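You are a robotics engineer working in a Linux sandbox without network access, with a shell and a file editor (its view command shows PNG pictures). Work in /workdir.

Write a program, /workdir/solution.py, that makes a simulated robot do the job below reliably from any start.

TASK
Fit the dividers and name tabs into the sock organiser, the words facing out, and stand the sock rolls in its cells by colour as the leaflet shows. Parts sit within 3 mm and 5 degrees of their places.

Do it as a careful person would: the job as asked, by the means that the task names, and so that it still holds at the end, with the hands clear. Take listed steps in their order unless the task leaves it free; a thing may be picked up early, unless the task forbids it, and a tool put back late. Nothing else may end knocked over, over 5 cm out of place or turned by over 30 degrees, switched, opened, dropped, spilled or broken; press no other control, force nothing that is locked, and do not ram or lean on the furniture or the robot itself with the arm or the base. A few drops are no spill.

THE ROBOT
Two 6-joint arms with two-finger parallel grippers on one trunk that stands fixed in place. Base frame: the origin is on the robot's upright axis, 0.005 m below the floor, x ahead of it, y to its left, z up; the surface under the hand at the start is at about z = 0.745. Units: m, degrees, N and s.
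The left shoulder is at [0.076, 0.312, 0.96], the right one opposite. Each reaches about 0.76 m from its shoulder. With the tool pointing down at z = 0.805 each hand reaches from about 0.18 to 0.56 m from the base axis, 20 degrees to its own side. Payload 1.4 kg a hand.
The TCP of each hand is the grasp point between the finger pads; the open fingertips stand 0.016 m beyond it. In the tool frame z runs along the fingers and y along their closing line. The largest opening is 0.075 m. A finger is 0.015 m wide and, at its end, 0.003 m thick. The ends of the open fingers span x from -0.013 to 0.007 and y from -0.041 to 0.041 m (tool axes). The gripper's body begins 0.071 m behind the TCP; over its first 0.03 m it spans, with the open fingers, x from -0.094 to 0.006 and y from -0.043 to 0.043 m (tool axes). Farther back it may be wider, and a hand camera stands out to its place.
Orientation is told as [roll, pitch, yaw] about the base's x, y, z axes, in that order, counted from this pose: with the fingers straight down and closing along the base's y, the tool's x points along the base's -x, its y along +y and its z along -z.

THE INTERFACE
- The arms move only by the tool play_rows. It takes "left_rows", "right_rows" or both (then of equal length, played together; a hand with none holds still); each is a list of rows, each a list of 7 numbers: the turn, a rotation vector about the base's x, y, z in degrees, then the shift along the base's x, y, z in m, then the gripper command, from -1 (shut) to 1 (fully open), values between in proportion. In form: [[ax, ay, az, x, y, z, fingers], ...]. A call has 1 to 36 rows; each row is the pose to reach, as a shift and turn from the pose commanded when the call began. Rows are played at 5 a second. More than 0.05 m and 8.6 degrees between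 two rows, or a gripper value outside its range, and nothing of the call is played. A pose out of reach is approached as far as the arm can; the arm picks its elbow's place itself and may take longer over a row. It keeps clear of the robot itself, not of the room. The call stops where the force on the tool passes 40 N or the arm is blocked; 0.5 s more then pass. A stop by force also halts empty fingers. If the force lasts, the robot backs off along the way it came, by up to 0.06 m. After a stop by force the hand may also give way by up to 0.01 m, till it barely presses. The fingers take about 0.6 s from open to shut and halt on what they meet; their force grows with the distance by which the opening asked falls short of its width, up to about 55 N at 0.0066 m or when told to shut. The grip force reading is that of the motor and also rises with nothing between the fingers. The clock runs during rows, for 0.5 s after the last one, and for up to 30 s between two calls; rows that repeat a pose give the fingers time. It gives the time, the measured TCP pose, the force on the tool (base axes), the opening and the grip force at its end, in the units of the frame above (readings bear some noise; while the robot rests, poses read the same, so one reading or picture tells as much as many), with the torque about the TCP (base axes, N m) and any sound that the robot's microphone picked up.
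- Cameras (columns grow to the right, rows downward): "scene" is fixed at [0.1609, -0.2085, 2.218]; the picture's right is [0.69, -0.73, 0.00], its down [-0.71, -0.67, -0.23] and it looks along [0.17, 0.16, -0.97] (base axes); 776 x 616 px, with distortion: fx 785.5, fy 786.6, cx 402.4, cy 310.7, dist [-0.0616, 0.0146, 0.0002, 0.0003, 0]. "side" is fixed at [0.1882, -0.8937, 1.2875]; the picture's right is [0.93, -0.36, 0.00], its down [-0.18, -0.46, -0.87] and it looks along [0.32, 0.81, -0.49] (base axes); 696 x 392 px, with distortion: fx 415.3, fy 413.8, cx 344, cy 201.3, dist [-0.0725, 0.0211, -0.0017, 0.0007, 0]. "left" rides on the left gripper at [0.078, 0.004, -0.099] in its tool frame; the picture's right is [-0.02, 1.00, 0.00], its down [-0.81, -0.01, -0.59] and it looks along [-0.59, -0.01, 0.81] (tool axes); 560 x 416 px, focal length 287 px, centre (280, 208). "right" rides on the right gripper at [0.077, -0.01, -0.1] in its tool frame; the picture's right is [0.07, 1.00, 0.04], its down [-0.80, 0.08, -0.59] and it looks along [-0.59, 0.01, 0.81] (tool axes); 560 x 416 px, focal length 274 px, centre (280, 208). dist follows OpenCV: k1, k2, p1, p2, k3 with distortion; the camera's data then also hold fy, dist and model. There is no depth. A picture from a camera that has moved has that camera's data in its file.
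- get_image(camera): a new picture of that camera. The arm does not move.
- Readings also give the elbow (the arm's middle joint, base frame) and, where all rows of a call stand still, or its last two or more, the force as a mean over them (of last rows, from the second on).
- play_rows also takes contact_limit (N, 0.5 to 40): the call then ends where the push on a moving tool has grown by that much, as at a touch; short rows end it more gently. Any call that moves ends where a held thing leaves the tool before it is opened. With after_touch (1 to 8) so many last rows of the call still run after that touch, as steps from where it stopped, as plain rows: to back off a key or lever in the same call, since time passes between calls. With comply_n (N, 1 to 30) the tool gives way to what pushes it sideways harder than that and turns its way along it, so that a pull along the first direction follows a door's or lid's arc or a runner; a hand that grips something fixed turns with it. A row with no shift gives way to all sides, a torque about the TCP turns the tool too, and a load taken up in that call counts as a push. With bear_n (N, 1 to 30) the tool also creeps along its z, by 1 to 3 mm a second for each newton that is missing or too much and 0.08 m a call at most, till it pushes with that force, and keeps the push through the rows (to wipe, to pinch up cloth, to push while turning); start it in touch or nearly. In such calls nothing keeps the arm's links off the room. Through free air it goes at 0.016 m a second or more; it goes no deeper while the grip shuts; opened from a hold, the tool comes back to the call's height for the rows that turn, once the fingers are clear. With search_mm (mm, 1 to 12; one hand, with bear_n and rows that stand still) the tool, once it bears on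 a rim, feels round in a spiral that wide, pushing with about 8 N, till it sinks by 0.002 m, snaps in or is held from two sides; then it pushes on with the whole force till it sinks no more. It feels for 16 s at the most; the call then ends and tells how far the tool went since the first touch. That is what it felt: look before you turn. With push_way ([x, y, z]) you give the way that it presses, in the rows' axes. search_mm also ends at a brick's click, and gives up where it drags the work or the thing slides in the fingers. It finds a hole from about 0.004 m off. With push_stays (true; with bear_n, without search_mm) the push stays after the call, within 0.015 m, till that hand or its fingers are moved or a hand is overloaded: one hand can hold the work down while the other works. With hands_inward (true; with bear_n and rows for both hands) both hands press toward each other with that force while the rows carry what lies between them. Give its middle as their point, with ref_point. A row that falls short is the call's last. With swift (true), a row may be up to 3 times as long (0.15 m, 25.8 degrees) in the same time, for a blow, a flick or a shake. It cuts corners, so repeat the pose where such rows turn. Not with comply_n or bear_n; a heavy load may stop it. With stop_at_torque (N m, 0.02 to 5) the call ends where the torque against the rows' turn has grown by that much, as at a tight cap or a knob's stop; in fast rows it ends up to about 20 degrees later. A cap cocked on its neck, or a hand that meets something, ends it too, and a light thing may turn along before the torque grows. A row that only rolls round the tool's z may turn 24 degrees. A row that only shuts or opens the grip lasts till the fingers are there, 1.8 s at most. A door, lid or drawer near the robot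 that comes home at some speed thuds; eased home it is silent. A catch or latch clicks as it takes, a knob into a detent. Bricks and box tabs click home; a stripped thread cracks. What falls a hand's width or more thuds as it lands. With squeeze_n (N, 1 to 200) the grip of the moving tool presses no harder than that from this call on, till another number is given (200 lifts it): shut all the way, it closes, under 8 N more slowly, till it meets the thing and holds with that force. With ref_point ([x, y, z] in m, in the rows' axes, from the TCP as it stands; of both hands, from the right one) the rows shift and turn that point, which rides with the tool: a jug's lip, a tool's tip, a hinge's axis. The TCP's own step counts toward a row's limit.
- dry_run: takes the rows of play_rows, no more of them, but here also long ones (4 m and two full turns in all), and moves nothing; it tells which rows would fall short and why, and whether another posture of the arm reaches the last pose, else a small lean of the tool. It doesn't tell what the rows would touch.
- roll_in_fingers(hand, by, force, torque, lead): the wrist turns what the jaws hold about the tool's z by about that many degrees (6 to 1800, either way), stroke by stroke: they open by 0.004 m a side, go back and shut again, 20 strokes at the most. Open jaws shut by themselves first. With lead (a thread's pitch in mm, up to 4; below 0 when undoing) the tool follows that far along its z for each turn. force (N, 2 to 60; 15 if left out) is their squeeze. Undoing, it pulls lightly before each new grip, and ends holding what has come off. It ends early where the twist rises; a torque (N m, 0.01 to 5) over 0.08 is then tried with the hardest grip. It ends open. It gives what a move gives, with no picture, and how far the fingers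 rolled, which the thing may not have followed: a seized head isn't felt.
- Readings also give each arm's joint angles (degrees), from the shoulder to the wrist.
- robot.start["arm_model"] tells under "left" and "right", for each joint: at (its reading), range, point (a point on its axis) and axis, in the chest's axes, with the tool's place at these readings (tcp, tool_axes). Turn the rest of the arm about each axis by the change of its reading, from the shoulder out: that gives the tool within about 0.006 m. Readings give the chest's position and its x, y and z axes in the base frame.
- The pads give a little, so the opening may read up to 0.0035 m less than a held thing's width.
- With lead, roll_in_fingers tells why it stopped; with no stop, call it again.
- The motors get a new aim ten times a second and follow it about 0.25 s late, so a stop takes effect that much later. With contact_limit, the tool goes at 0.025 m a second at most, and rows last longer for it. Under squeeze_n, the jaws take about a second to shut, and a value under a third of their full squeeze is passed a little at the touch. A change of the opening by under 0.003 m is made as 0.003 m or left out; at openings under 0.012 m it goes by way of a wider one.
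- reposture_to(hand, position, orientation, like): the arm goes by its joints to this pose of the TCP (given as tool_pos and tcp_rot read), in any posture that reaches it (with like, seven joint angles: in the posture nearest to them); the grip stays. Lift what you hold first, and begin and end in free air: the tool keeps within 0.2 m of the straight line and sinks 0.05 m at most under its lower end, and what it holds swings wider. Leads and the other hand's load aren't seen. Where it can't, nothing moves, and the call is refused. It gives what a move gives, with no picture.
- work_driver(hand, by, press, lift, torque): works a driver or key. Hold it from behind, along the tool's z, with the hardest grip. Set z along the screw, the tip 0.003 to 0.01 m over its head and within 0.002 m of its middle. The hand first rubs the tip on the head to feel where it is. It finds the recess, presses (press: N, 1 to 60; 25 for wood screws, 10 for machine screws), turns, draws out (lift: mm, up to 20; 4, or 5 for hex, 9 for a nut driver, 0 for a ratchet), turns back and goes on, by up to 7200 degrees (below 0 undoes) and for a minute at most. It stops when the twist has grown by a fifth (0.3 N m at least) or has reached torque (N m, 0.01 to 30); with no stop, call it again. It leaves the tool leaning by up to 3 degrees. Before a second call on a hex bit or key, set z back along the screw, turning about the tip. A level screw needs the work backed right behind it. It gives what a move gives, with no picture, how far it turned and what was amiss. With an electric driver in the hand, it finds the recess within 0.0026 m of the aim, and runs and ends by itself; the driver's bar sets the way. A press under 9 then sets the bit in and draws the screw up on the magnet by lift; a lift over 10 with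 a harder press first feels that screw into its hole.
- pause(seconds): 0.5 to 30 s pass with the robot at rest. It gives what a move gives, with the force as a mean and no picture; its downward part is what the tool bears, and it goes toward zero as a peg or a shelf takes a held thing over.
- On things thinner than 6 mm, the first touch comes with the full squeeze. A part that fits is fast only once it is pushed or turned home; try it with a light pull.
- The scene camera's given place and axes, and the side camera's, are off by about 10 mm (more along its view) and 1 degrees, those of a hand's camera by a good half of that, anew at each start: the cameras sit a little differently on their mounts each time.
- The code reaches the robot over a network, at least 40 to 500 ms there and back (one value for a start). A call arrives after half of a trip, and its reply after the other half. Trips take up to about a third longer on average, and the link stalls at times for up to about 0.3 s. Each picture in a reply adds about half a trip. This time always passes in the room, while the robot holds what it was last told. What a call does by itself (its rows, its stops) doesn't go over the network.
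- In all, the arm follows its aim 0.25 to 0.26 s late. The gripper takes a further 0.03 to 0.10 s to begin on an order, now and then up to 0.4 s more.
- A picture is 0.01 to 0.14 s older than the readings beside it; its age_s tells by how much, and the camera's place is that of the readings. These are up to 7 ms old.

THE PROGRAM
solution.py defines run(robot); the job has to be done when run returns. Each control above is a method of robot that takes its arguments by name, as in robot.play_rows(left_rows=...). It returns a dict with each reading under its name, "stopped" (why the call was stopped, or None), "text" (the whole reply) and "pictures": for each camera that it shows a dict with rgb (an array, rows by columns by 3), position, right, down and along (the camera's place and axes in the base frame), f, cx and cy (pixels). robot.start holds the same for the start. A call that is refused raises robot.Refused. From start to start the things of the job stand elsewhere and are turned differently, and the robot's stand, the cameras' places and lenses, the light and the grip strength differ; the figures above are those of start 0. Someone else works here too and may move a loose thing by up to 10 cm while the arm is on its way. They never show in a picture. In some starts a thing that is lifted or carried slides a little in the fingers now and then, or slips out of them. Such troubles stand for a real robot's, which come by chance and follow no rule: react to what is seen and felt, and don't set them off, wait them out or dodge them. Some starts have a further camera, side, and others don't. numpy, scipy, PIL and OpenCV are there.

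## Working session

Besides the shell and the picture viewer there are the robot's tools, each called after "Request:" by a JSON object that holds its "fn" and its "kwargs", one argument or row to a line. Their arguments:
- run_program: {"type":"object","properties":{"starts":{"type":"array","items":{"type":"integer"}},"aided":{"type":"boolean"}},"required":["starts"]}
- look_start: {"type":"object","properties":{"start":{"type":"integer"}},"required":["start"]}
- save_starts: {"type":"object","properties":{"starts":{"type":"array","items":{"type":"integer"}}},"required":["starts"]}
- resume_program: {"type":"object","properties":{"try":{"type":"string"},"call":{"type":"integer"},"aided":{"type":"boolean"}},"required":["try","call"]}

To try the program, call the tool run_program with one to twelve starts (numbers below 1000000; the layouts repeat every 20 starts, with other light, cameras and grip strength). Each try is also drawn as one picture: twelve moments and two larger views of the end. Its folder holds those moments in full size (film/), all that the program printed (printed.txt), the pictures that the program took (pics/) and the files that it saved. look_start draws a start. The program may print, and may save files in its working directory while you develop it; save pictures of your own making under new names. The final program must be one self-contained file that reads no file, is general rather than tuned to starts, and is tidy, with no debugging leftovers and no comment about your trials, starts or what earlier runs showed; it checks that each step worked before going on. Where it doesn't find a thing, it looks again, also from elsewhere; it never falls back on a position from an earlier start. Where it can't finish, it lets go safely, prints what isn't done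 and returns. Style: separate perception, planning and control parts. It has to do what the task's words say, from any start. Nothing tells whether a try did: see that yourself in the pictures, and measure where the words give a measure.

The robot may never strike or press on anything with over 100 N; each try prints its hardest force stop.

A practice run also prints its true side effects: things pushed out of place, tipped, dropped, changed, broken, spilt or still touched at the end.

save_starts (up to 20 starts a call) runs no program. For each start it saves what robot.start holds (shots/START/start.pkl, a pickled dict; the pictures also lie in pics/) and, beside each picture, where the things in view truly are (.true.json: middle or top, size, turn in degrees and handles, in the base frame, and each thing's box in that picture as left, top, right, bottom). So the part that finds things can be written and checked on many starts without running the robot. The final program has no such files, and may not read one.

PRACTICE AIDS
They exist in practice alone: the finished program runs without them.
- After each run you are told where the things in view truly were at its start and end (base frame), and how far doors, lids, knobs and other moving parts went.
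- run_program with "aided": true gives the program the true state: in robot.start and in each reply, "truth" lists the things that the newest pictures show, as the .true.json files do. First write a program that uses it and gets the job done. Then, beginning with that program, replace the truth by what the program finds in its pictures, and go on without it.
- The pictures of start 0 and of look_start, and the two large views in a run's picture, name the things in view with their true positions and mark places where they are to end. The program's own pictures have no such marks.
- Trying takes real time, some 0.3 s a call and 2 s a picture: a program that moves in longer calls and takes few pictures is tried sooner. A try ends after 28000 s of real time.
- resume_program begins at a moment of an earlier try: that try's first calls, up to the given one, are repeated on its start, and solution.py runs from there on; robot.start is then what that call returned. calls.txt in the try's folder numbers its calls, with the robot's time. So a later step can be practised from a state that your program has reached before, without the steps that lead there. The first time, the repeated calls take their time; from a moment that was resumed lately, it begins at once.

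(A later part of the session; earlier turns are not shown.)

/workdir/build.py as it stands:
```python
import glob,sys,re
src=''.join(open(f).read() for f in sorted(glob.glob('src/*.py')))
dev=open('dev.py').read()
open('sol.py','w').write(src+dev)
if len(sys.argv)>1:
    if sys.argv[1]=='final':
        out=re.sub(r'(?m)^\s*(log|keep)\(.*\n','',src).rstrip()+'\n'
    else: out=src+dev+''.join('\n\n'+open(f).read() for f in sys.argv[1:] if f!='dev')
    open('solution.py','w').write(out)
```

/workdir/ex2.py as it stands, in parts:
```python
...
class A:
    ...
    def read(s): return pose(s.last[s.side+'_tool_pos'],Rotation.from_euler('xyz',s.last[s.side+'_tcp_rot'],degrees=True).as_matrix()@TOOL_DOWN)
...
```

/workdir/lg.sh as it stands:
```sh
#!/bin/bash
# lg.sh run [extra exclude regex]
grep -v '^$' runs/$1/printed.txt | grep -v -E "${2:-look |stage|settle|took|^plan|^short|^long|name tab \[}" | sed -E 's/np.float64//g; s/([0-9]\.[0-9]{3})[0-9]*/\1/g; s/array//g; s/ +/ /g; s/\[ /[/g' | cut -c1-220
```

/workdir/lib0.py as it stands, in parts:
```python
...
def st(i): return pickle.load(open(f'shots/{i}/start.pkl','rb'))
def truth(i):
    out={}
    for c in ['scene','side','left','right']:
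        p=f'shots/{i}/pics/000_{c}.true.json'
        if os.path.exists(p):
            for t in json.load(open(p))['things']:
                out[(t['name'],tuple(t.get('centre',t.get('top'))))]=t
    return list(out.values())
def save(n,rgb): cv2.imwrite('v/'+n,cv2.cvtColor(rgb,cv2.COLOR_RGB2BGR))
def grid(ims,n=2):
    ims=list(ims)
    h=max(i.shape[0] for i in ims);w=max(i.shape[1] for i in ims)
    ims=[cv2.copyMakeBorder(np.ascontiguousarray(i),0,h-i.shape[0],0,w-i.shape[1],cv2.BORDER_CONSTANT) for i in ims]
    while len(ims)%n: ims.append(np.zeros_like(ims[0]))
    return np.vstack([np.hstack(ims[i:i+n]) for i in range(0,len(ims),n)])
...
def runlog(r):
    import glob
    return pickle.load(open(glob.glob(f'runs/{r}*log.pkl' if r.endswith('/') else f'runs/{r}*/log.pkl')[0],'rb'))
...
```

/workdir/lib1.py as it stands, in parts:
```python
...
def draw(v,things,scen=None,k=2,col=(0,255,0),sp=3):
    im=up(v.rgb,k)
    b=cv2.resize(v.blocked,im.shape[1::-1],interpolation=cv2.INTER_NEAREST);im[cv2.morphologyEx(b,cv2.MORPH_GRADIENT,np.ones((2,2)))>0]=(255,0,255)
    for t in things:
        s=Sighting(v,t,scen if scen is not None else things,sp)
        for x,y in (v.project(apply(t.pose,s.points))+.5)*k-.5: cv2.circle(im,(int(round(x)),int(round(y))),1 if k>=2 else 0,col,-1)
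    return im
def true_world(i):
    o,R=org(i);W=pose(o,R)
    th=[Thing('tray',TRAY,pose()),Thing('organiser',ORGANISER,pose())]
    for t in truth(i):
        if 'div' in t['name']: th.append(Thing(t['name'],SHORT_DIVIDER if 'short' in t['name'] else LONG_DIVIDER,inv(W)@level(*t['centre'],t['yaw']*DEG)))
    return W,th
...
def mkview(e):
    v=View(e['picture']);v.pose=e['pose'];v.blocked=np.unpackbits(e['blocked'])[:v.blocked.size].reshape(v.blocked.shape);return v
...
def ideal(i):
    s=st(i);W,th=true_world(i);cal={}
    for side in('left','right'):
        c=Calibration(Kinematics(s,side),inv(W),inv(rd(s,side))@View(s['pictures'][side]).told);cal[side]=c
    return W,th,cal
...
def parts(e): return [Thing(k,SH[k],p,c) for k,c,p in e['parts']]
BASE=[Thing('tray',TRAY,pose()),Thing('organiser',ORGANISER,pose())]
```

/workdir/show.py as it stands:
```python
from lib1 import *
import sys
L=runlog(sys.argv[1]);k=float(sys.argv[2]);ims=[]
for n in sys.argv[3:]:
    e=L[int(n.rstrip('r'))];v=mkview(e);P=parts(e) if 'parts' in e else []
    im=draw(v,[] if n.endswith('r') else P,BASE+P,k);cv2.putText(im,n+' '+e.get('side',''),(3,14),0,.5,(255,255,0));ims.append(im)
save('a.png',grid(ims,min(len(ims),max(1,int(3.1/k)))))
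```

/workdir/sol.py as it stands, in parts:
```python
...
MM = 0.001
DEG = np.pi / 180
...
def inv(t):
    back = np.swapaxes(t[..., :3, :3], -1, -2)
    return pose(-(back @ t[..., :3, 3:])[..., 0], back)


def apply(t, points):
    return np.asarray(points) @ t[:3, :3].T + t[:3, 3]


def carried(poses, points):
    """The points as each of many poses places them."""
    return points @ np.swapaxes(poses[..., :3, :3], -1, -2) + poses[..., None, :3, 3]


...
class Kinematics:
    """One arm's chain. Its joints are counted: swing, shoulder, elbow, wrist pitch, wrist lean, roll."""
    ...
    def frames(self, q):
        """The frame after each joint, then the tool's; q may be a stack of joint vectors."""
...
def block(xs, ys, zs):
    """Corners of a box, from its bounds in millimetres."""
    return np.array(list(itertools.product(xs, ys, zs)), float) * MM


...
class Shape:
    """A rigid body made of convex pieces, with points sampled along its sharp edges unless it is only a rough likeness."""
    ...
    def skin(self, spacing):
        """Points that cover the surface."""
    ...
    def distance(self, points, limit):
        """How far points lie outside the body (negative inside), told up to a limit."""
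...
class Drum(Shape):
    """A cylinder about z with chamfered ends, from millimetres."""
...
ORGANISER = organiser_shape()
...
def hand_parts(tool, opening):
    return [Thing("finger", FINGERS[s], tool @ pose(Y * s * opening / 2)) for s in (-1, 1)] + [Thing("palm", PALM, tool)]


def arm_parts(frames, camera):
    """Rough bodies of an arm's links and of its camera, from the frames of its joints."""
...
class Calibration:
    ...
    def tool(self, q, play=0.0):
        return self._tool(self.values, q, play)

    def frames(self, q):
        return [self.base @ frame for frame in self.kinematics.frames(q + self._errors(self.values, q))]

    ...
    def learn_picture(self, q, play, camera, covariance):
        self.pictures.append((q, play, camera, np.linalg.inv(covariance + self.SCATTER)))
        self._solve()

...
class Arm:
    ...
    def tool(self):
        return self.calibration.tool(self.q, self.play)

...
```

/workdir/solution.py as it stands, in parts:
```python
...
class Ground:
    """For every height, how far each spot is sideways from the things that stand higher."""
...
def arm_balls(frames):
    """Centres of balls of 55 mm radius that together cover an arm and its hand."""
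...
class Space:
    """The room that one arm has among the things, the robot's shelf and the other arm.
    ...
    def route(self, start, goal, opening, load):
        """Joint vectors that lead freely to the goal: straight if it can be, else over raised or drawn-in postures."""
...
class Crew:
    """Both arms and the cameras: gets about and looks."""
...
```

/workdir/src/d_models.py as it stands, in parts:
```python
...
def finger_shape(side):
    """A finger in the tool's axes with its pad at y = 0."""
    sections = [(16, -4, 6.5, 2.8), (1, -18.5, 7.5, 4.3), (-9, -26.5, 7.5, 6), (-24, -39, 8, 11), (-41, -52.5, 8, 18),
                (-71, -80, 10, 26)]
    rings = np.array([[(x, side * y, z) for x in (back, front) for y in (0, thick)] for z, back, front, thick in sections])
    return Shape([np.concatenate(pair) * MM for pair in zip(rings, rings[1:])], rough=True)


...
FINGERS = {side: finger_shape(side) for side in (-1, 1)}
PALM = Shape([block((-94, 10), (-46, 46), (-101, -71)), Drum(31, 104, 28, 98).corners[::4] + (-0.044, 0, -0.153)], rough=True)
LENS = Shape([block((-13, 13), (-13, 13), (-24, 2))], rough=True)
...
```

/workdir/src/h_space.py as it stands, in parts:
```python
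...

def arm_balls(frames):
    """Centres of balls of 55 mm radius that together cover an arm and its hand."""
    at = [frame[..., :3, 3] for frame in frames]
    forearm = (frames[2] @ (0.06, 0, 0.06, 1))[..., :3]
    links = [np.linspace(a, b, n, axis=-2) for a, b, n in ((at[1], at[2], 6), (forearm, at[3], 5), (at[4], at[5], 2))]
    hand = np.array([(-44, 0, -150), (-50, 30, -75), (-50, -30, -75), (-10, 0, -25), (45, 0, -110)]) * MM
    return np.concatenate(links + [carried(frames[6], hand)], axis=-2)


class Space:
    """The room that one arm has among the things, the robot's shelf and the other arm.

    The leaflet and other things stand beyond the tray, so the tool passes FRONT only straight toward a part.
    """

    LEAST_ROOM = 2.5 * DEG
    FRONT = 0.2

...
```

View /workdir/v/a.png

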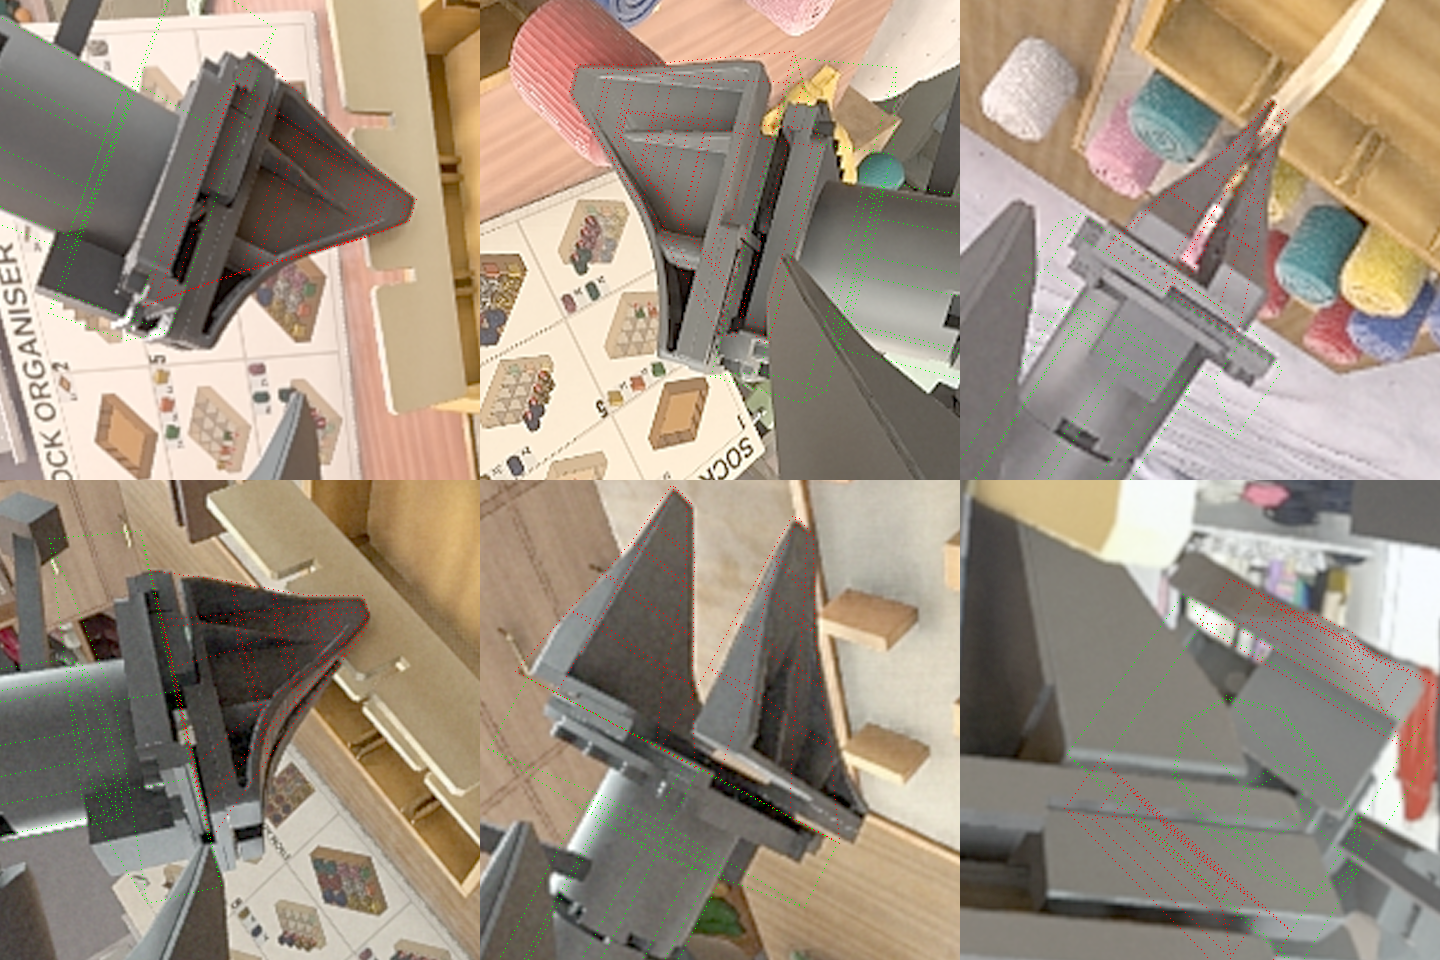

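```bash
cd /workdir && python3 - <<'E'
s=open('src/d_models.py').read()
s=s.replace("""    sections = [(16, -4, 6.5, 2.8), (1, -18.5, 7.5, 4.3), (-9, -26.5, 7.5, 6), (-24, -39, 8, 11), (-41, -52.5, 8, 18),
                (-71, -80, 10, 26)]""","""    sections = [(16, -4, 6.5, 2.8), (1, -19, 7.5, 4.3), (-9, -27.5, 7.5, 6), (-24, -41.5, 8, 11), (-40, -63, 8, 18),
                (-51, -93, 9, 22), (-71, -94, 10, 26)]""")
s=s.replace("""PALM = Shape([block((-94, 10), (-46, 46), (-101, -71)), Drum(31, 104, 28, 98).corners[::4] + (-0.044, 0, -0.153)], rough=True)""",
"""PALM = Shape([block((-94, 10), (-46, 46), (-95, -71)), block((-95, -70), (-18, 18), (-132, -95)),
              Drum(31, 110, 28, 104).corners[::4] + (-0.044, 0, -0.15)], rough=True)""")
open('src/d_models.py','w').write(s)
E
python3 build.py
./lg.sh 013_start2 'XXX' | awk '/pic 106/{p=1} /pic 113/{p=0} p' | tail -12;  ./lg.sh 013_start10 'XXX' | awk '/pic 80/{p=1} /pic 87/{p=0} p' | tail -12; for s in 2 10 13 18; do echo "-- $s"; ./lg.sh 013_start$s | grep -E 'SETBACK|!!' | cut -c1-150; done
python3 show.py 013_start2 0.7 109r 110r 111r 112r
```

```text
 stage [0.7 -0.8] [1.4, 0.8, 1.4]
 stage [0.9 -0.5] [-0.7, 0.1, 1.7]
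 stage [1.2 -0.1] [1.0, -0.8, 0.2]
 stage [0.5 -0.4] [-0.4, 0.7, 0.6]
 stage [0.3 0.1] [-0.2, -0.2, 1.1]
 stage [0.5 -0.3] [-1.6, 0.9, 1.1]
 left -0.262
 settle 0 [0.5 -0.3] [0.2 -0.3 0.5]
 look left 0.33 458 [0.2 -0.73 1.37 0.17 -0.07 -0.02]
 look right 0.41 242 [0.04 -0.38 0.09 0.02 -0.09 -0.11]
 placed [0.3 55.35 0.11 6.79] [1.14 0.12 2.52 -1.33 1.04 -0.15]
 took 50.481
 stage [1. -0.7] [-2.2, 0.9, 0.4]
 stage [0.6 -0.3] [2.2, -0.8, 0.9]
 stage [0.6 -0.9] [0.8, -0.7, 0.3]
 stage [0.5 -1.4] [4.4, -1.7, -0.3]
 stage [0.2 -0.6] [-0.7, 0.1, 0.3]
 stage [0.6 1.2] [0.0, -0.1, 2.9]
 left 1.214
 settle 0 [0.6 1.2] [0.4 0.1 0.9]
 look left 0.15 83 [0.06 0.31 -0.04 0.04 0.01 -0.03]
 look right 0.19 82 [-0.84 1.58 0.52 -0.05 -0.07 -0.01]
 placed [0.19 35.37 0.18 17.19] [3.46 0.57 -8.31 -0.42 1.2 0.15]
 took 48.934
-- 2
SETBACK there is no free way for the right hand
!! None ['right hand out of reach, approached as far as the arm can: row 11 (row 11: the arm would meet the other arm; short by 0.002 m and 5.0 degree
!! resync [-0.01 0.06 -0.01 0.05 0.04 -0.08] t: 560.1
SETBACK the right hand was stopped: it fell short
SETBACK the fingers met something on their way down to the teal sock roll
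-- 10
SETBACK the fingers didn't close on the yellow name tab as they should
SETBACK the fingers met something on their way down to the orange name tab
SETBACK the fingers met something on their way down to the pink sock roll
-- 13
SETBACK there is no free way for the right hand
SETBACK there is no free way for the right hand
-- 18
SETBACK the fingers met something on their way down to the yellow name tab
SETBACK the fingers met something on their way down to the teal sock roll
```

View /workdir/v/a.png

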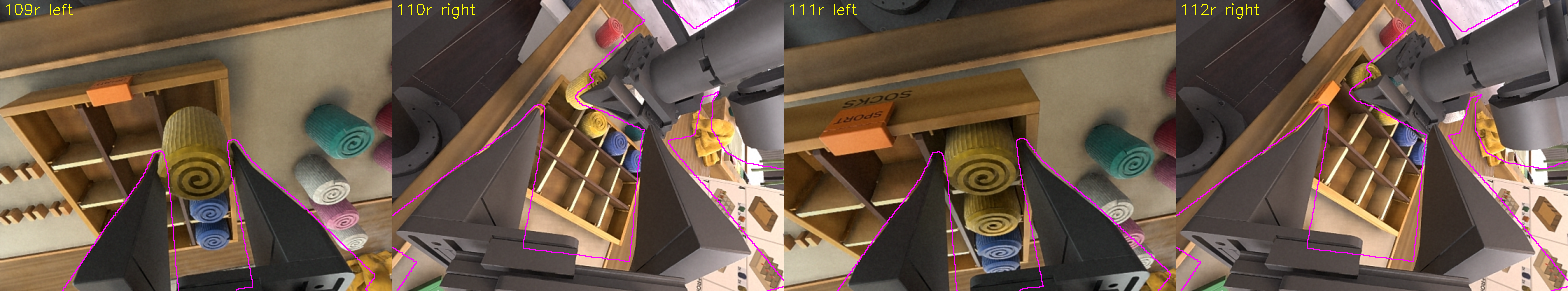

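```bash
cd /workdir && ./lg.sh 013_start2 'stage|look|settle' | awk '/pic 106/{p=1} /pic 113/{p=0} p' ;  ./lg.sh 013_start10 'stage|look|settle' | awk '/pic 80/{p=1} /pic 87/{p=0} p'; ./lg.sh 013_start13 'stage|look|settle' | awk '/pic 114/{p=1} /pic 118/{p=0} p';./lg.sh 013_start18 'look|settle' | awk '/pic 133/{p=1} /pic 135/{p=0} p'; python3 - <<'E'
from lib1 import *
for r,n in (('013_start2',109),('013_start2',111),('013_start10',83),('013_start10',85),('013_start13',116),('013_start13',117),('013_start18',133)):
    e=runlog(r)[n];T=e['tool'];print(r,n,(T[:3,3]/MM).round(1),'z',T[:3,2].round(2),'y',T[:3,1].round(2),e['opening'],'tips',min(apply(h.pose,h.shape.corners)[:,2].min() for h in hand_parts(T,.05))/MM-72)
E
```

```text
=== yellow sock roll in row 4 of the left column t 704.9 pic 106
plan yellow sock roll 1.54 floor 1.71
 left hand [0.15 0.25 2.56] [0. 0. 28.] [-100.5 67. 39. ] 69 69
 hover [0.41 79.18] [-0.46 0.19 -0.15 -0.1 -1.25 0.01]
 shut 0.049 16.4 [2. -3.9]
 merits 19 14 [0.24 -0.6 -0.43 -1.78 -0.39 0.06]
 load [0.44 84.44 0.38 20.26] [-0.14 -0.65 -0.42 -1.49 -0.02 0.01] 0.049
 leave [inf 6.71 10.05]
 merits 20 20 [1.11 -0.07 -0.47 -0.74 -0.95 -0.02]
 load [0.44 83.52 0.4 20.06] [1.43 -0.38 -0.75 -0.64 -0.53 0.08] 0.049
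 left -0.262
 placed [0.3 55.35 0.11 6.79] [1.14 0.12 2.52 -1.33 1.04 -0.15]
 took 50.481
=== blue sock roll in row 2 of the left column t 469.9 pic 80
plan blue sock roll 1.51 floor 1.7
 left hand [0.11 0.27 2.56] [0. 0. 28.] [33.5 67. 39. ] 69 69
 hover [0.45 97.18] [1.06 1.72 0.56 0.06 0.19 0.06]
 shut 0.049 16.7 [1.4 -1.5]
 merits 34 36 [-0.65 -0.36 1.37 0.16 0.45 -0.01]
 load [0.5 104.42 0.38 27.43] [-0.66 0.04 1.09 0.15 0.37 -0.05] 0.049
 leave [inf 5.61 9.91]
 merits 35 35 [-0.02 -0.39 0.32 0.05 0.1 0.01]
 load [0.52 109.27 0.33 25.29] [-0.09 -0.22 0.08 0.1 0.06 -0.14] 0.049
 left 1.214
 placed [0.19 35.37 0.18 17.19] [3.46 0.57 -8.31 -0.42 1.2 0.15]
 took 48.934
=== white sock roll in row 4 of the middle column t 698.8 pic 114
plan white sock roll 1.65 floor 1.9
 left hand [0.37 0.4 40.07] [3.86 0. 26.6 ] [-100.5 0. 39. ] 69 69
 hover [0.44 68.84] [0.22 -1.89 -1.86 0.24 0.46 -0.05]
 shut 0.049 16.2 [0.7 -2. ]
 merits 10 25 [-0. 0.18 -1.48 0.17 5.9 0.04]
 load [0.47 96.47] [-0.4 -0.6 -1.23 0.14 5.93 -0. ] 0.049
 leave [inf 4.54 11.58]
 merits 19 23 [-1.29 0.72 1.75 0.24 6.1 0.24]
 load [0.44 92.57] [-0.05 0.13 0.51 0.4 0.75 0.39] 0.049
 left 9.029
 placed [0.5 86.98] [5.85 1.58 1.41 1. 0.9 0.08]
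 took 48.903
=== teal sock roll in row 1 of the right column t 735.7 pic 133
plan teal sock roll 2.32 floor 2.09
 left hand [0.24 1.03 40.07] [-3.86 0. 26.6 ] [100.5 -67. 39. ] 69 58
 hover [0.48 88.51] [1.19 2.16 -0.3 1.62 0.6 -0.06]
 stage [2.3 4.6] [0.6, -0.4, 1.1]
SETBACK the fingers met something on their way down to the teal sock roll
013_start2 109 [-102.1   65.7  135.7] z [-0.    0.03 -1.  ] y [0.   1.   0.03] 0.0495 tips 46.94629582258213
013_start2 111 [-114.5   71.9  123.9] z [-0.06  0.06 -1.  ] y [0.   1.   0.06] 0.0565 tips 34.039015725952495
013_start10 83 [ 32.2  67.4 135.6] z [-0.01 -0.   -1.  ] y [-0.18  0.98 -0.  ] 0.0498 tips 47.54227772082098
013_start10 85 [ 34.7  73.1 118.6] z [-0.01  0.04 -1.  ] y [-0.18  0.98  0.04] 0.0551 tips 29.48009834484681
013_start13 116 [-104.6   -2.7  134.5] z [ 0.55  0.46 -0.7 ] y [ 0.64 -0.77 -0.  ] 0.0499 tips 31.266516287608212
013_start13 117 [-104.4   -2.7  138.2] z [ 0.55  0.47 -0.69] y [ 0.64 -0.77 -0.  ] 0.0688 tips 34.417858188639656
013_start18 133 [105.8 160.4 126.7] z [ 0.62 -0.11 -0.77] y [0.18 0.98 0.  ] 0.0696 tips 38.13535983786646
```

```bash
cd /workdir && python3 - <<'E'
from lib1 import *
L=runlog('013_start17');W,th,cal=ideal(17);c=cal['left']
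for e in L[1:5]: c.learn_picture(e['q'],e['play'],e['pose'],e['cov'])
for a,b in zip(L[1:8],L[2:9]):
    print((a['q']/DEG).round(),a['t'],(a['tool'][:3,3]/MM).round())
    out=[]
    for q in np.linspace(a['q'],b['q'],16):
        T=c.tool(q);out.append(min(ORGANISER.distance(apply(h.pose,h.shape.skin(.005)),.2).min() for h in hand_parts(T,.075)+arm_parts(c.frames(q),T@c.seat)[1:]))
    print('   ',(np.array(out)/MM).round())
E
head -30 runs/013_start17/calls.txt | tr '\n' ';'
```

```text
[-26.  35. -23. -10.  -4.  93.] 20.8 [-16. -16. 203.]
    [135. 133. 130. 125. 120. 114. 108. 103.  99.  97.  91.  83.  75.  70.  66.  65.]
[-14. -20.  66. -89. -21. -94.] 28.5 [-75. 132. 152.]
    [65. 55. 48. 43. 40. 39. 39. 42. 46. 51. 58. 63. 59. 55. 52. 50.]
[-57.  42.   3. -10.  54. -31.] 33.7 [-92.  51. 174.]
    [50. 37. 29. 22.  1. -4. -4. -4.  1. -3. -4. -2.  1.  8. 19. 32.]
[ -31.    3.   70. -123.    3.  103.] 42.2 [-84.  11. 124.]
    [32. 28. 25. 21. 16. 12.  7.  5.  4.  3.  7. 15. 26. 37. 48. 60.]
[  9.  52. -15. -11. -49.  32.] 47.9 [ -6. 140. 139.]
    [60. 62. 64. 65. 67. 69. 72. 73. 75. 77. 78. 78. 78. 77. 79. 83.]
[ 20.  44.  -1. -14. -47.  64.] 51.3 [-17. 199. 145.]
    [83. 79. 79. 76. 72. 69. 65. 62. 58. 55. 52. 49. 45. 42. 39. 37.]
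[-11.  57. -34.  -8. -44. -17.] 56.9 [ -2.  43. 128.]
    [37. 38. 39. 41. 43. 45. 47. 49. 51. 54. 56. 58. 61. 63. 66. 70.]
1 4.0 s play_rows;2 9.7 s play_rows;3 10.2 s get_image;4 13.2 s get_image;5 14.0 s get_image;6 14.6 s get_image;7 20.8 s play_rows;8 21.2 s get_image;9 28.5 s play_rows;10 29.0 s get_image;11 33.7 s play_rows;12 34.2 s get_image;13 42.2 s play_rows;14 42.6 s get_image;15 47.9 s play_rows;16 48.5 s get_image;17 51.3 s play_rows;18 51.8 s get_image;19 56.9 s play_rows;20 57.4 s get_image;21 61.8 s play_rows;22 62.4 s get_image;23 67.4 s play_rows;24 74.5 s play_rows;25 75.0 s get_image;26 81.6 s play_rows;27 82.3 s get_image;28 86.8 s play_rows;29 87.5 s get_image;30 92.2 s play_rows;
```

```bash
cd /workdir && cp runs/013_start17/solution.py old13.py && python3 - <<'E'
from lib1 import *
import old13 as O
L=runlog('013_start17');W,th,cal=ideal(17);c=cal['left']
for n in (3,4):
  c.pictures=[]
  for e in L[1:n+1]: c.learn_picture(e['q'],e['play'],e['pose'],e['cov'])
  a,b=L[n],L[n+1]
  sp=O.Space(c,O.Ground(BASE+parts(a)),O.arm_balls(cal['right'].frames(Crew.PARKED*(-1,1,1,1,1,1))))
  way=sp.route(a['q'],b['q'],.075,np.zeros((0,3)));print((np.array(way)/DEG).round())
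  for p,r in zip([a['q']]+way,way):
    out=[]
    for q in np.linspace(p,r,16):
        T=c.tool(q);out.append([ORGANISER.distance(apply(h.pose,h.shape.skin(.008 if h.kind!='arm' else .03)),.2).min() for h in hand_parts(T,.075)+arm_parts(c.frames(q),T@c.seat)])
    print('   ',(np.array(out).min(axis=1)/MM).round(),np.array(out).argmin(axis=1))
E
python3 - <<'E'
from lib1 import *
L=runlog('013_start17');ims=[]
for n in (3,4,5):
    v=mkview(L[n]);ims.append(draw(v,BASE,BASE,1))
save('a.png',grid(ims,3))
E
```

```text
[[ -44.   18.   27.  -60.   29.   36.]
 [ -31.    3.   70. -123.    3.  103.]]
    [49. 46. 44. 43. 44. 46. 42. 36. 30. 25. 22. 20. 25. 28. 35. 40.] [0 0 0 0 0 0 0 0 0 0 0 0 0 0 0 0]
    [40. 36. 36. 31. 30. 28. 25. 22. 21. 20. 22. 23. 24. 26. 30. 32.] [0 1 1 1 1 1 1 1 1 1 1 1 1 1 1 1]
[[-11.  23.  28. -65. -23.  67.]
 [  9.  52. -15. -11. -49.  32.]]
    [33. 32. 29. 31. 30. 28. 27. 25. 23. 23. 20. 20. 21. 21. 21. 22.] [1 1 1 1 1 1 1 1 1 1 1 1 1 1 1 1]
    [22. 19. 18. 18. 20. 23. 25. 28. 32. 35. 39. 43. 48. 52. 57. 61.] [1 1 1 1 1 1 1 1 1 1 1 1 1 1 1 1]
```

View /workdir/v/a.png

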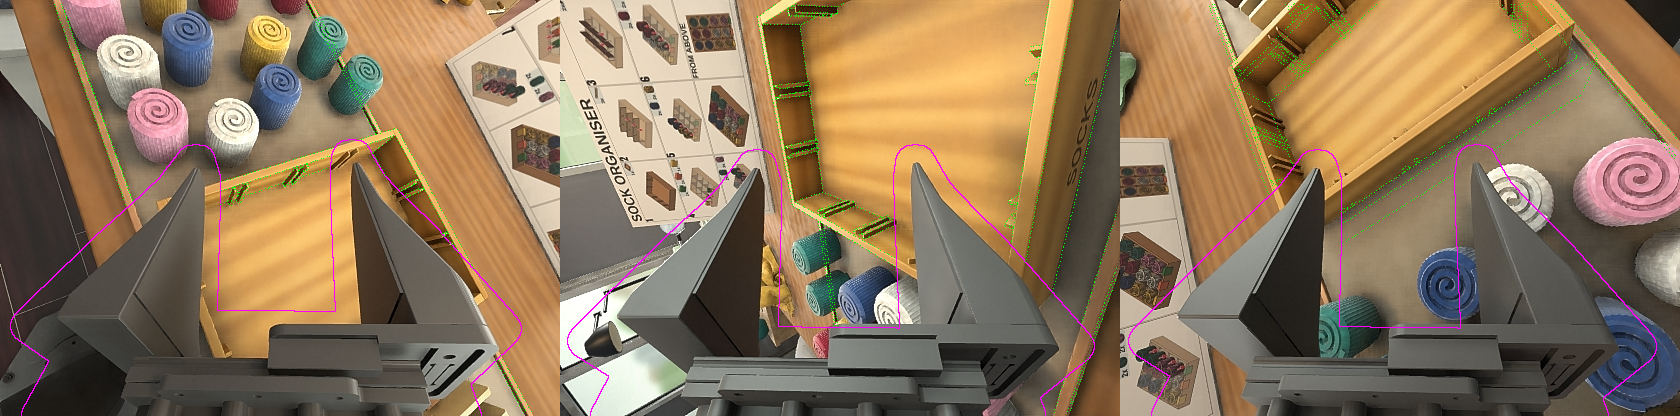

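```bash
cd /workdir && rm old13.py; cat t23.py; echo ------; cat t25.py; echo ------; cat t19.py; python3 - <<'E'
from lib1 import *
import glob
for f in glob.glob('v/tab*.pkl')+['v/rolls.pkl']:
    d=pickle.load(open(f,'rb'));print(f,type(d),len(d),list(d)[:3] if isinstance(d,dict) else (d[0].keys() if isinstance(d[0],dict) else len(d[0])))
E
ls -la runs/00[89]*/log.pkl
```

```text
from lib1 import *
rows=[];tabs={}
for e in pickle.load(open('v/scenes.pkl','rb')):
    v=mkview(e);W,th=true_world(e['i']);t0=time.time();P=[];S=[]
    for x in np.arange(-.2,.38,.12):
        for y in np.arange(0.06,.66,.12):
            p=lattice(x+np.arange(0,.12,.002),y+np.arange(0,.12,.002),[.031]);P.append(p);S.append(sweep(ROLL,np.eye(3)[None],p,[v],.002)[0])
    P=np.concatenate(P);S=np.concatenate(S);F=[]
    for k in range(15):
        b=S.argmax();F.append((S[b],P[b]));S[np.linalg.norm(P-P[b],axis=1)<.045]=0
    fl=np.median(v.sample(v.rgb,v.project(lattice(np.arange(-.15,.15,.01),np.r_[-.42:-.12:.01,.12:.42:.01],[0]))),axis=0)
    print(e['i'],[int(f[0]*100) for f in F],round(time.time()-t0,1),fl)
    for s,p in F[:12]:
        px=v.project(p+lattice(*[np.arange(-14,15,2)*MM]*2,[.03]))
        if s>.62 and v.shows(px).all(): rows.append(cv2.cvtColor(np.median(v.sample(v.rgb,px),axis=0).astype(np.float32)[None,None]/255,cv2.COLOR_RGB2HSV)[0,0])
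    for t in truth(e['i']):
        if 'tab' in t['name']:
            px=v.project(apply(inv(W),t['centre'])+lattice(*[np.arange(-5,6,2)*MM]*2,[.008]))
            if v.shows(px).all(): tabs.setdefault(t['name'],[]).append(np.median(v.sample(v.colours,px),axis=0))
im=np.full((620,1480,3),255,np.uint8)
for h in range(0,361,30): cv2.line(im,(20+h*4,0),(20+h*4,600),(200,200,200));cv2.putText(im,str((h-60)%360),(10+h*4,615),0,.4,(0,0,0))
for s in range(11): cv2.line(im,(0,600-s*58),(1480,600-s*58),(220,220,220))
def dot(c,m):
    col=(cv2.cvtColor(np.float32(c)[None,None],cv2.COLOR_HSV2RGB)[0,0]*230).tolist();cv2.drawMarker(im,(int(20+(c[0]+60)%360*4),int(600-c[1]*580)),col,m,7,2)
for c in rows: dot(c,cv2.MARKER_SQUARE)
for n in tabs:
    for c in tabs[n]: dot(c,cv2.MARKER_TILTED_CROSS)
save('a.png',im)
------
from lib1 import *
# roll positions + colours for all layouts
H=dict(red=(358,.66),pink=(333,.33),yellow=(45,.7),white=(30,.1),teal=(180,.5),blue=(224,.45))
out={}
for e in pickle.load(open('v/scenes.pkl','rb')):
    v=mkview(e);P=[];S=[]
    for x in np.arange(-.2,.38,.12):
        for y in np.arange(0.06,.66,.12):
            p=lattice(x+np.arange(0,.12,.002),y+np.arange(0,.12,.002),[.031]);P.append(p);S.append(sweep(ROLL,np.eye(3)[None],p,[v],.002)[0])
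    P=np.concatenate(P);S=np.concatenate(S);F=[];W,_=true_world(e['i'])
    for t in truth(e['i']):
        if 'roll' in t['name']:
            p=apply(inv(W),t['centre']);F.append((t['name'].split()[0],p));S[np.linalg.norm(P-p,axis=1)<.045]=0
    while len(F)<12 and S.max()>.5:
        p=P[S.argmax()].copy();S[np.linalg.norm(P-p,axis=1)<.045]=0
        h,s,_=cv2.cvtColor(np.median(v.sample(v.rgb,v.project(p+lattice(*[np.arange(-14,15,2)*MM]*2,[.03]))),axis=0).astype(np.float32)[None,None]/255,cv2.COLOR_RGB2HSV)[0,0]
        if abs(p[0])>.165 or p[1]>.43: p[2]-=.006
        F.append((min(H,key=lambda c:abs(s*np.exp(1j*h*DEG)-H[c][1]*np.exp(1j*H[c][0]*DEG))),p))
    out[e['i']]=F
pickle.dump(out,open('v/rolls.pkl','wb'));print({i:len(f) for i,f in out.items()})
------
from lib1 import *
TURNS=spun(turn_onto(directions(200),Z),12)
ims=[];out={}
for i in (2,10,13,15,17,18):
    L=pickle.load(open(f'v/tabs{i}.pkl','rb'));W,th=true_world(i)
    for col in('yellow','orange','green'):
        E=[e for e in L if e['name']==col+' name tab'];V=[mkview(e) for e in E];p=E[0]['target']-Z*.01;t0=time.time()
        P=p+[.002,-.001,.001]+lattice(*[np.arange(-9,10,2.)*MM]*3);S=sweep(TAB,TURNS,P,V,.002);t1=time.time()
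        best=np.argsort(-S.max(1))[:25];tab=Thing('tab',TAB,None);R=[]
        for b in best:
            tab.pose=pose(P[S[b].argmax()],TURNS[b]);f=refine({tab:(tab.pose,spread(4,4,4,15,15,15))},[(v,tab) for v in V],th,(6,3,1.5));sh,n=f.support()
            R.append((n-.35*n/sh,sh,tab.pose,len(R)))
        R.sort(key=lambda r:-r[0]);tab.pose=R[0][2];riv=[r for r in R if gap(r[2],tab.pose)[1]>.5]
        print(i,col,round(R[0][0]),round(R[0][1],2),R[0][3],'rival',round(riv[0][0]) if riv else None,((tab.pose[:3,3]-p)/MM).round(1),'tilt',round(np.arccos(tab.pose[2,2])/DEG),round(t1-t0,1),round(time.time()-t1,1))
        ims+=[cropdraw(v,p,[tab],th,28,260) for v in V[1:2]];out[i,col]=tab.pose
save('a.png',grid(ims,6));pickle.dump(out,open('v/tabposes.pkl','wb'))
v/tabposes.pkl <class 'dict'> 18 [(2, 'yellow'), (2, 'orange'), (2, 'green')]
v/tabs15.pkl <class 'list'> 37 dict_keys(['name', 'picture', 'pose', 'blocked', 'truth', 'cal'])
v/tabs13.pkl <class 'list'> 37 dict_keys(['name', 'picture', 'pose', 'blocked', 'truth', 'cal'])
v/tabs2.pkl <class 'list'> 37 dict_keys(['name', 'picture', 'pose', 'blocked', 'truth', 'cal'])
v/tabs17.pkl <class 'list'> 37 dict_keys(['name', 'picture', 'pose', 'blocked', 'truth', 'cal'])
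v/tabs18.pkl <class 'list'> 37 dict_keys(['name', 'picture', 'pose', 'blocked', 'truth', 'cal'])
v/tabs10.pkl <class 'list'> 37 dict_keys(['name', 'picture', 'pose', 'blocked', 'truth', 'cal'])
v/rolls.pkl <class 'dict'> 20 [0, 1, 2]
-rw-r--r-- 1 agent agent 10970797 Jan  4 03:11 runs/008_start10/log.pkl
-rw-r--r-- 1 agent agent  1496768 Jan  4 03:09 runs/008_start2/log.pkl
-rw-r--r-- 1 agent agent 27755619 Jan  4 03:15 runs/009_start10/log.pkl
-rw-r--r-- 1 agent agent 27755619 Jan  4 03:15 runs/009_start13/log.pkl
-rw-r--r-- 1 agent agent 27755619 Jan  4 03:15 runs/009_start15/log.pkl
-rw-r--r-- 1 agent agent 27755619 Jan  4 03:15 runs/009_start17/log.pkl
-rw-r--r-- 1 agent agent 27755619 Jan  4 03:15 runs/009_start18/log.pkl
-rw-r--r-- 1 agent agent 27755619 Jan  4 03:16 runs/009_start2/log.pkl
```

Request:
{"fn": "save_starts", "kwargs": {
  "starts": [20,21,22,30,33,42,50,1013]
}}

```text
shots/20: start.pkl, pics/000_scene.true.json, pics/000_right.true.json, pics/000_left.true.json, pics/000_side.true.json
shots/21: start.pkl, pics/000_scene.true.json, pics/000_right.true.json, pics/000_left.true.json, pics/000_side.true.json
shots/22: start.pkl, pics/000_scene.true.json, pics/000_right.true.json, pics/000_left.true.json, pics/000_side.true.json
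shots/30: start.pkl, pics/000_scene.true.json, pics/000_right.true.json, pics/000_left.true.json, pics/000_side.true.json
shots/33: start.pkl, pics/000_scene.true.json, pics/000_right.true.json, pics/000_left.true.json, pics/000_side.true.json
shots/42: start.pkl, pics/000_scene.true.json, pics/000_right.true.json, pics/000_left.true.json, pics/000_side.true.json
shots/50: start.pkl, pics/000_scene.true.json, pics/000_right.true.json, pics/000_left.true.json, pics/000_side.true.json
shots/1013: start.pkl, pics/000_scene.true.json, pics/000_right.true.json, pics/000_left.true.json, pics/000_side.true.json
```

```bash
cd /workdir && python3 - <<'E'
from lib1 import *
for i in (0,20,2,22,42,10,30,50,13,33,1013):
    W,th=true_world(i);s=st(i)
    print(i,(W[:3,3]/MM).round(),np.round(s['pictures']['scene']['position'],2),np.round(s['left_tool_pos'],2),[ (t['name'][0],(apply(inv(W),t['centre'])/MM).round().astype(int).tolist()) for t in truth(i) if 'tab' in t['name'] or 'blue' in t['name']][:4])
E
```

```text
0 [494. -10. 751.] [ 0.16 -0.21  2.22] [0.26 0.47 0.98] [('y', [21, -369, 9]), ('o', [67, -452, 1]), ('g', [-131, -440, 9]), ('b', [243, 169, 25])]
20 [494. -10. 751.] [0.31 0.25 1.79] [0.3  0.15 1.01] [('y', [21, -369, 9]), ('o', [67, -452, 1]), ('g', [-131, -440, 9]), ('b', [243, 169, 25])]
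2 [437.  66. 741.] [0.69 0.12 1.82] [0.32 0.23 1.01] [('y', [-39, -404, 10]), ('o', [56, -441, 8]), ('g', [-136, -391, 8]), ('b', [-110, 255, 31])]
22 [437.  66. 741.] [ 0.71 -0.12  1.81] [0.31 0.25 0.97] [('y', [-39, -404, 10]), ('o', [56, -441, 8]), ('g', [-136, -391, 8]), ('b', [-110, 255, 31])]
42 [437.  66. 741.] [ 0.12 -0.06  1.82] [0.31 0.25 0.97] [('y', [-39, -404, 10]), ('o', [56, -441, 8]), ('g', [-136, -391, 8]), ('b', [-110, 255, 31])]
10 [406. 105. 751.] [0.13 0.5  2.2 ] [0.34 0.21 0.98] [('y', [-48, -444, 8]), ('o', [71, -488, 8]), ('g', [-132, -397, 7]), ('b', [49, 266, 31])]
30 [406. 105. 751.] [0.89 0.25 2.19] [0.33 0.23 1.01] [('y', [-48, -444, 8]), ('o', [71, -489, 8]), ('g', [-132, -397, 7]), ('b', [49, 266, 31])]
50 [406. 105. 751.] [0.2  0.39 1.88] [0.33 0.22 0.98] [('y', [-48, -444, 8]), ('o', [71, -489, 8]), ('g', [-132, -397, 7]), ('b', [49, 266, 31])]
13 [451.  21. 754.] [ 0.26 -0.08  1.84] [0.26 0.47 1.01] [('y', [24, -408, 12]), ('o', [68, -361, 9]), ('g', [-131, -404, 9]), ('b', [-107, 331, 31])]
33 [451.  21. 754.] [ 0.23 -0.22  1.8 ] [0.25 0.47 1.01] [('y', [24, -408, 12]), ('o', [68, -361, 9]), ('g', [-131, -404, 9]), ('b', [-107, 331, 31])]
1013 [451.  21. 754.] [ 0.22 -0.25  1.79] [0.26 0.47 0.98] [('y', [24, -408, 12]), ('o', [68, -360, 9]), ('g', [-131, -404, 9]), ('b', [-107, 331, 31])]
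```

```bash
cd /workdir && grep -A3 'other arm' runs/013_start15/printed.txt | head -4 | cut -c1-330; grep -A2 'other arm' runs/013_start2/printed.txt | cut -c1-330;  grep -B30 'other arm' runs/013_start2/printed.txt | grep === | tail -1; python3 - <<'E'
from lib1 import *
for i,n in ((15,96),(2,None)):
    L=runlog(f'013_start{i}')
    if n is None: n=max(k for k,e in enumerate(L) if e.get('t',0)<560)+1
    for e in L[n-2:n]: print(i,e['side'],(e['q']/DEG).round(),e['t'],(e['tool'][:3,3]/MM).round())
E
```

```text
!! None ['left hand out of reach, approached as far as the arm can: row 1 (row 1: the arm would meet the other arm; short by 0.017 m and 3.0 degrees)'] [[-43.  42.  -8. -32.  36. -84.]
 [-18.   5.  36. -42.  -0. -74.]]
!! resync [-0.05  0.03  0.21 -0.06 -0.02 -0.  ] t: 516.1
lef
!! None ['right hand out of reach, approached as far as the arm can: row 11 (row 11: the arm would meet the other arm; short by 0.002 m and 5.0 degrees)'] [[ 17.  10.  36. -49.  -1. -70.]
 [ 54.  27.  41. -58. -33.  70.]]
!! resync [-0.01  0.06 -0.01  0.05  0.04 -0.08] t: 560.1
=== green name tab t 553.6 pic 84
15 left [-46.  47. -13. -32.  40. -85.] 511.0 [ 31.  65. 138.]
15 right [ 16.  49. -49.  -9.  38. -85.] 474.7 [ 66. -57. 276.]
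2 right [ 17.  17.  36. -52.  -1. -70.] 553.6 [-113. -256.   70.]
2 left [-34.  55. -38. -24. -51.  12.] 526.1 [ -48. -136.  177.]
```

```bash
cd /workdir && cat > t33.py <<'E'
from lib1 import *
def rep(i,ql,qr):
    W,th,cal=ideal(i);s=st(i)
    F={k:Kinematics(s,k).frames(np.radians(q)) for k,q in (('left',ql),('right',qr))}
    a,b=arm_balls(F['left']),arm_balls(F['right']);d=np.linalg.norm(a[:,None]-b,axis=2);print('balls',d.min()/MM-115,np.unravel_index(d.argmin(),d.shape))
    P={k:hand_parts(F[k][6],.075)+arm_parts(F[k],F[k][6]@cal[k].seat) for k in F};R=[]
    for x in P['left']:
        for m,px in enumerate(x.shape.pieces):
            A=cKDTree(apply(x.pose,Shape([px],True).skin(.012)))
            for y in P['right']:
                for n,py in enumerate(y.shape.pieces):
                    if np.linalg.norm(apply(x.pose,px).mean(0)-apply(y.pose,py).mean(0))<.25: R.append((round(A.query(apply(y.pose,Shape([py],True).skin(.012)))[0].min()/MM),x.kind,m,y.kind,n))
    print(sorted(R)[:6])
rep(15,[-43,42,-8,-32,36,-84],[16,49,-49,-9,38,-85])
rep(15,[-45,44,-13,-29,38,-85],[16,49,-49,-9,38,-85])
rep(15,[-46,47,-13,-32,40,-85],[16,49,-49,-9,38,-85])
E
python3 t33.py; python3 show.py 013_start15 1 92r 94r 95r
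```

```text
balls 25.069914599686825 (np.int64(10), np.int64(16))
[(2, 'arm', 4, 'finger', 0), (2, 'arm', 4, 'finger', 1), (2, 'arm', 4, 'finger', 2), (4, 'arm', 4, 'finger', 3), (11, 'arm', 4, 'finger', 4), (21, 'arm', 4, 'finger', 5)]
balls 16.455782088942414 (np.int64(10), np.int64(17))
[(2, 'arm', 4, 'finger', 0), (3, 'arm', 4, 'finger', 2), (3, 'arm', 4, 'finger', 3), (4, 'arm', 4, 'finger', 1), (4, 'arm', 4, 'finger', 4), (8, 'arm', 4, 'finger', 5)]
balls 15.762326559842137 (np.int64(10), np.int64(16))
[(4, 'arm', 4, 'finger', 2), (4, 'arm', 4, 'finger', 3), (9, 'arm', 4, 'finger', 0), (10, 'arm', 4, 'finger', 1), (11, 'arm', 4, 'finger', 4), (18, 'arm', 4, 'finger', 5)]
```

View /workdir/v/a.png

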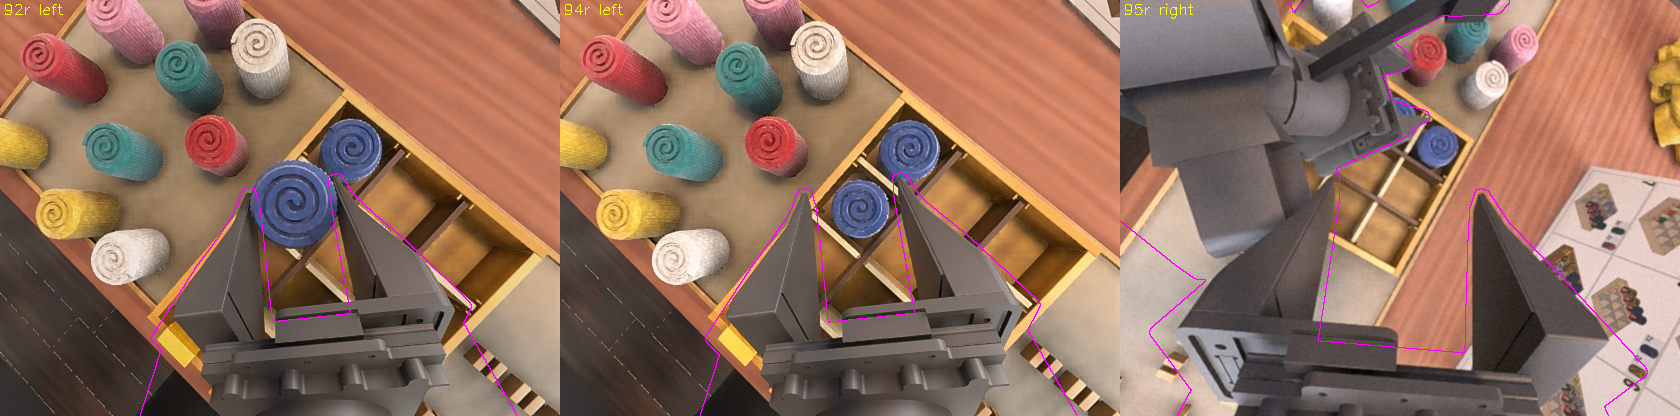

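```bash
cd /workdir && python3 - <<'E'
s=open('src/h_space.py').read()
a=s.index('def arm_balls');b=s.index('class Space')
s=s[:a]+'''def arm_balls(frames):
    """Centres of balls of 55 mm radius that together cover an arm and its hand."""
    at = [frame[..., :3, 3] for frame in frames]
    forearm, motor = (frames[2] @ (0.06, 0, 0.06, 1))[..., :3], (frames[3] @ (0.07, 0, -0.074, 1))[..., :3]
    links = [np.linspace(a, b, n, axis=-2) for a, b, n in ((at[1], at[2], 6), (forearm, at[3], 5), (at[4], motor, 2))]
    hand = np.array([(-50, 0, -150), (45, 0, -110), (-70, 25, -75), (-70, -25, -75), (-10, 25, -35), (-10, -25, -35)]) * MM
    return np.concatenate(links + [carried(frames[6], hand)], axis=-2)


'''+s[b:]
open('src/h_space.py','w').write(s)
E
python3 build.py; python3 t33.py; python3 - <<'E'
from lib1 import *
W,th,cal=ideal(15);c=cal['left']
for q in ([-43,42,-8,-32,36,-84],[0,0,0,0,0,0]):
    F=c.frames(np.radians(q));B=cKDTree(arm_balls(F))
    print([(x.kind,m,round(B.query(apply(x.pose,Shape([px],True).skin(.015)))[0].max()/MM)) for x in hand_parts(F[6],.075)[1:]+arm_parts(F,F[6]@c.seat) for m,px in enumerate(x.shape.pieces)])
print(c.kinematics.links/MM,c.kinematics.limits/DEG)
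E
```

```text
balls -45.422054695939806 (np.int64(12), np.int64(18))
[(2, 'arm', 4, 'finger', 0), (2, 'arm', 4, 'finger', 1), (2, 'arm', 4, 'finger', 2), (4, 'arm', 4, 'finger', 3), (11, 'arm', 4, 'finger', 4), (21, 'arm', 4, 'finger', 5)]
balls -51.55256964212619 (np.int64(12), np.int64(18))
[(2, 'arm', 4, 'finger', 0), (3, 'arm', 4, 'finger', 2), (3, 'arm', 4, 'finger', 3), (4, 'arm', 4, 'finger', 1), (4, 'arm', 4, 'finger', 4), (8, 'arm', 4, 'finger', 5)]
balls -35.9780635461846 (np.int64(12), np.int64(18))
[(4, 'arm', 4, 'finger', 2), (4, 'arm', 4, 'finger', 3), (9, 'arm', 4, 'finger', 0), (10, 'arm', 4, 'finger', 1), (11, 'arm', 4, 'finger', 4), (18, 'arm', 4, 'finger', 5)]
[('finger', 0, 53), ('finger', 1, 42), ('finger', 2, 36), ('finger', 3, 50), ('finger', 4, 50), ('finger', 5, 56), ('palm', 0, 64), ('palm', 1, 52), ('palm', 2, 59), ('arm', 0, 142), ('arm', 1, 56), ('arm', 2, 65), ('arm', 3, 48), ('arm', 4, 68), ('arm', 5, 51), ('camera', 0, 69)]
[('finger', 0, 53), ('finger', 1, 42), ('finger', 2, 36), ('finger', 3, 50), ('finger', 4, 50), ('finger', 5, 56), ('palm', 0, 64), ('palm', 1, 52), ('palm', 2, 59), ('arm', 0, 143), ('arm', 1, 56), ('arm', 2, 65), ('arm', 3, 48), ('arm', 4, 68), ('arm', 5, 50), ('camera', 0, 69)]
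[[  20.01    0.     40.9 ]
 [  -0.02    0.    264.02]
 [ 245.01    0.     59.95]
 [  -0.02    0.    -74.  ]
 [   0.      0.      0.  ]
 [ -43.98    0.   -166.3 ]] [[-173.  148.]
 [ -88.  118.]
 [ -88.   85.]
 [-178.   -2.]
 [ -88.   88.]
 [-118.  118.]]
```

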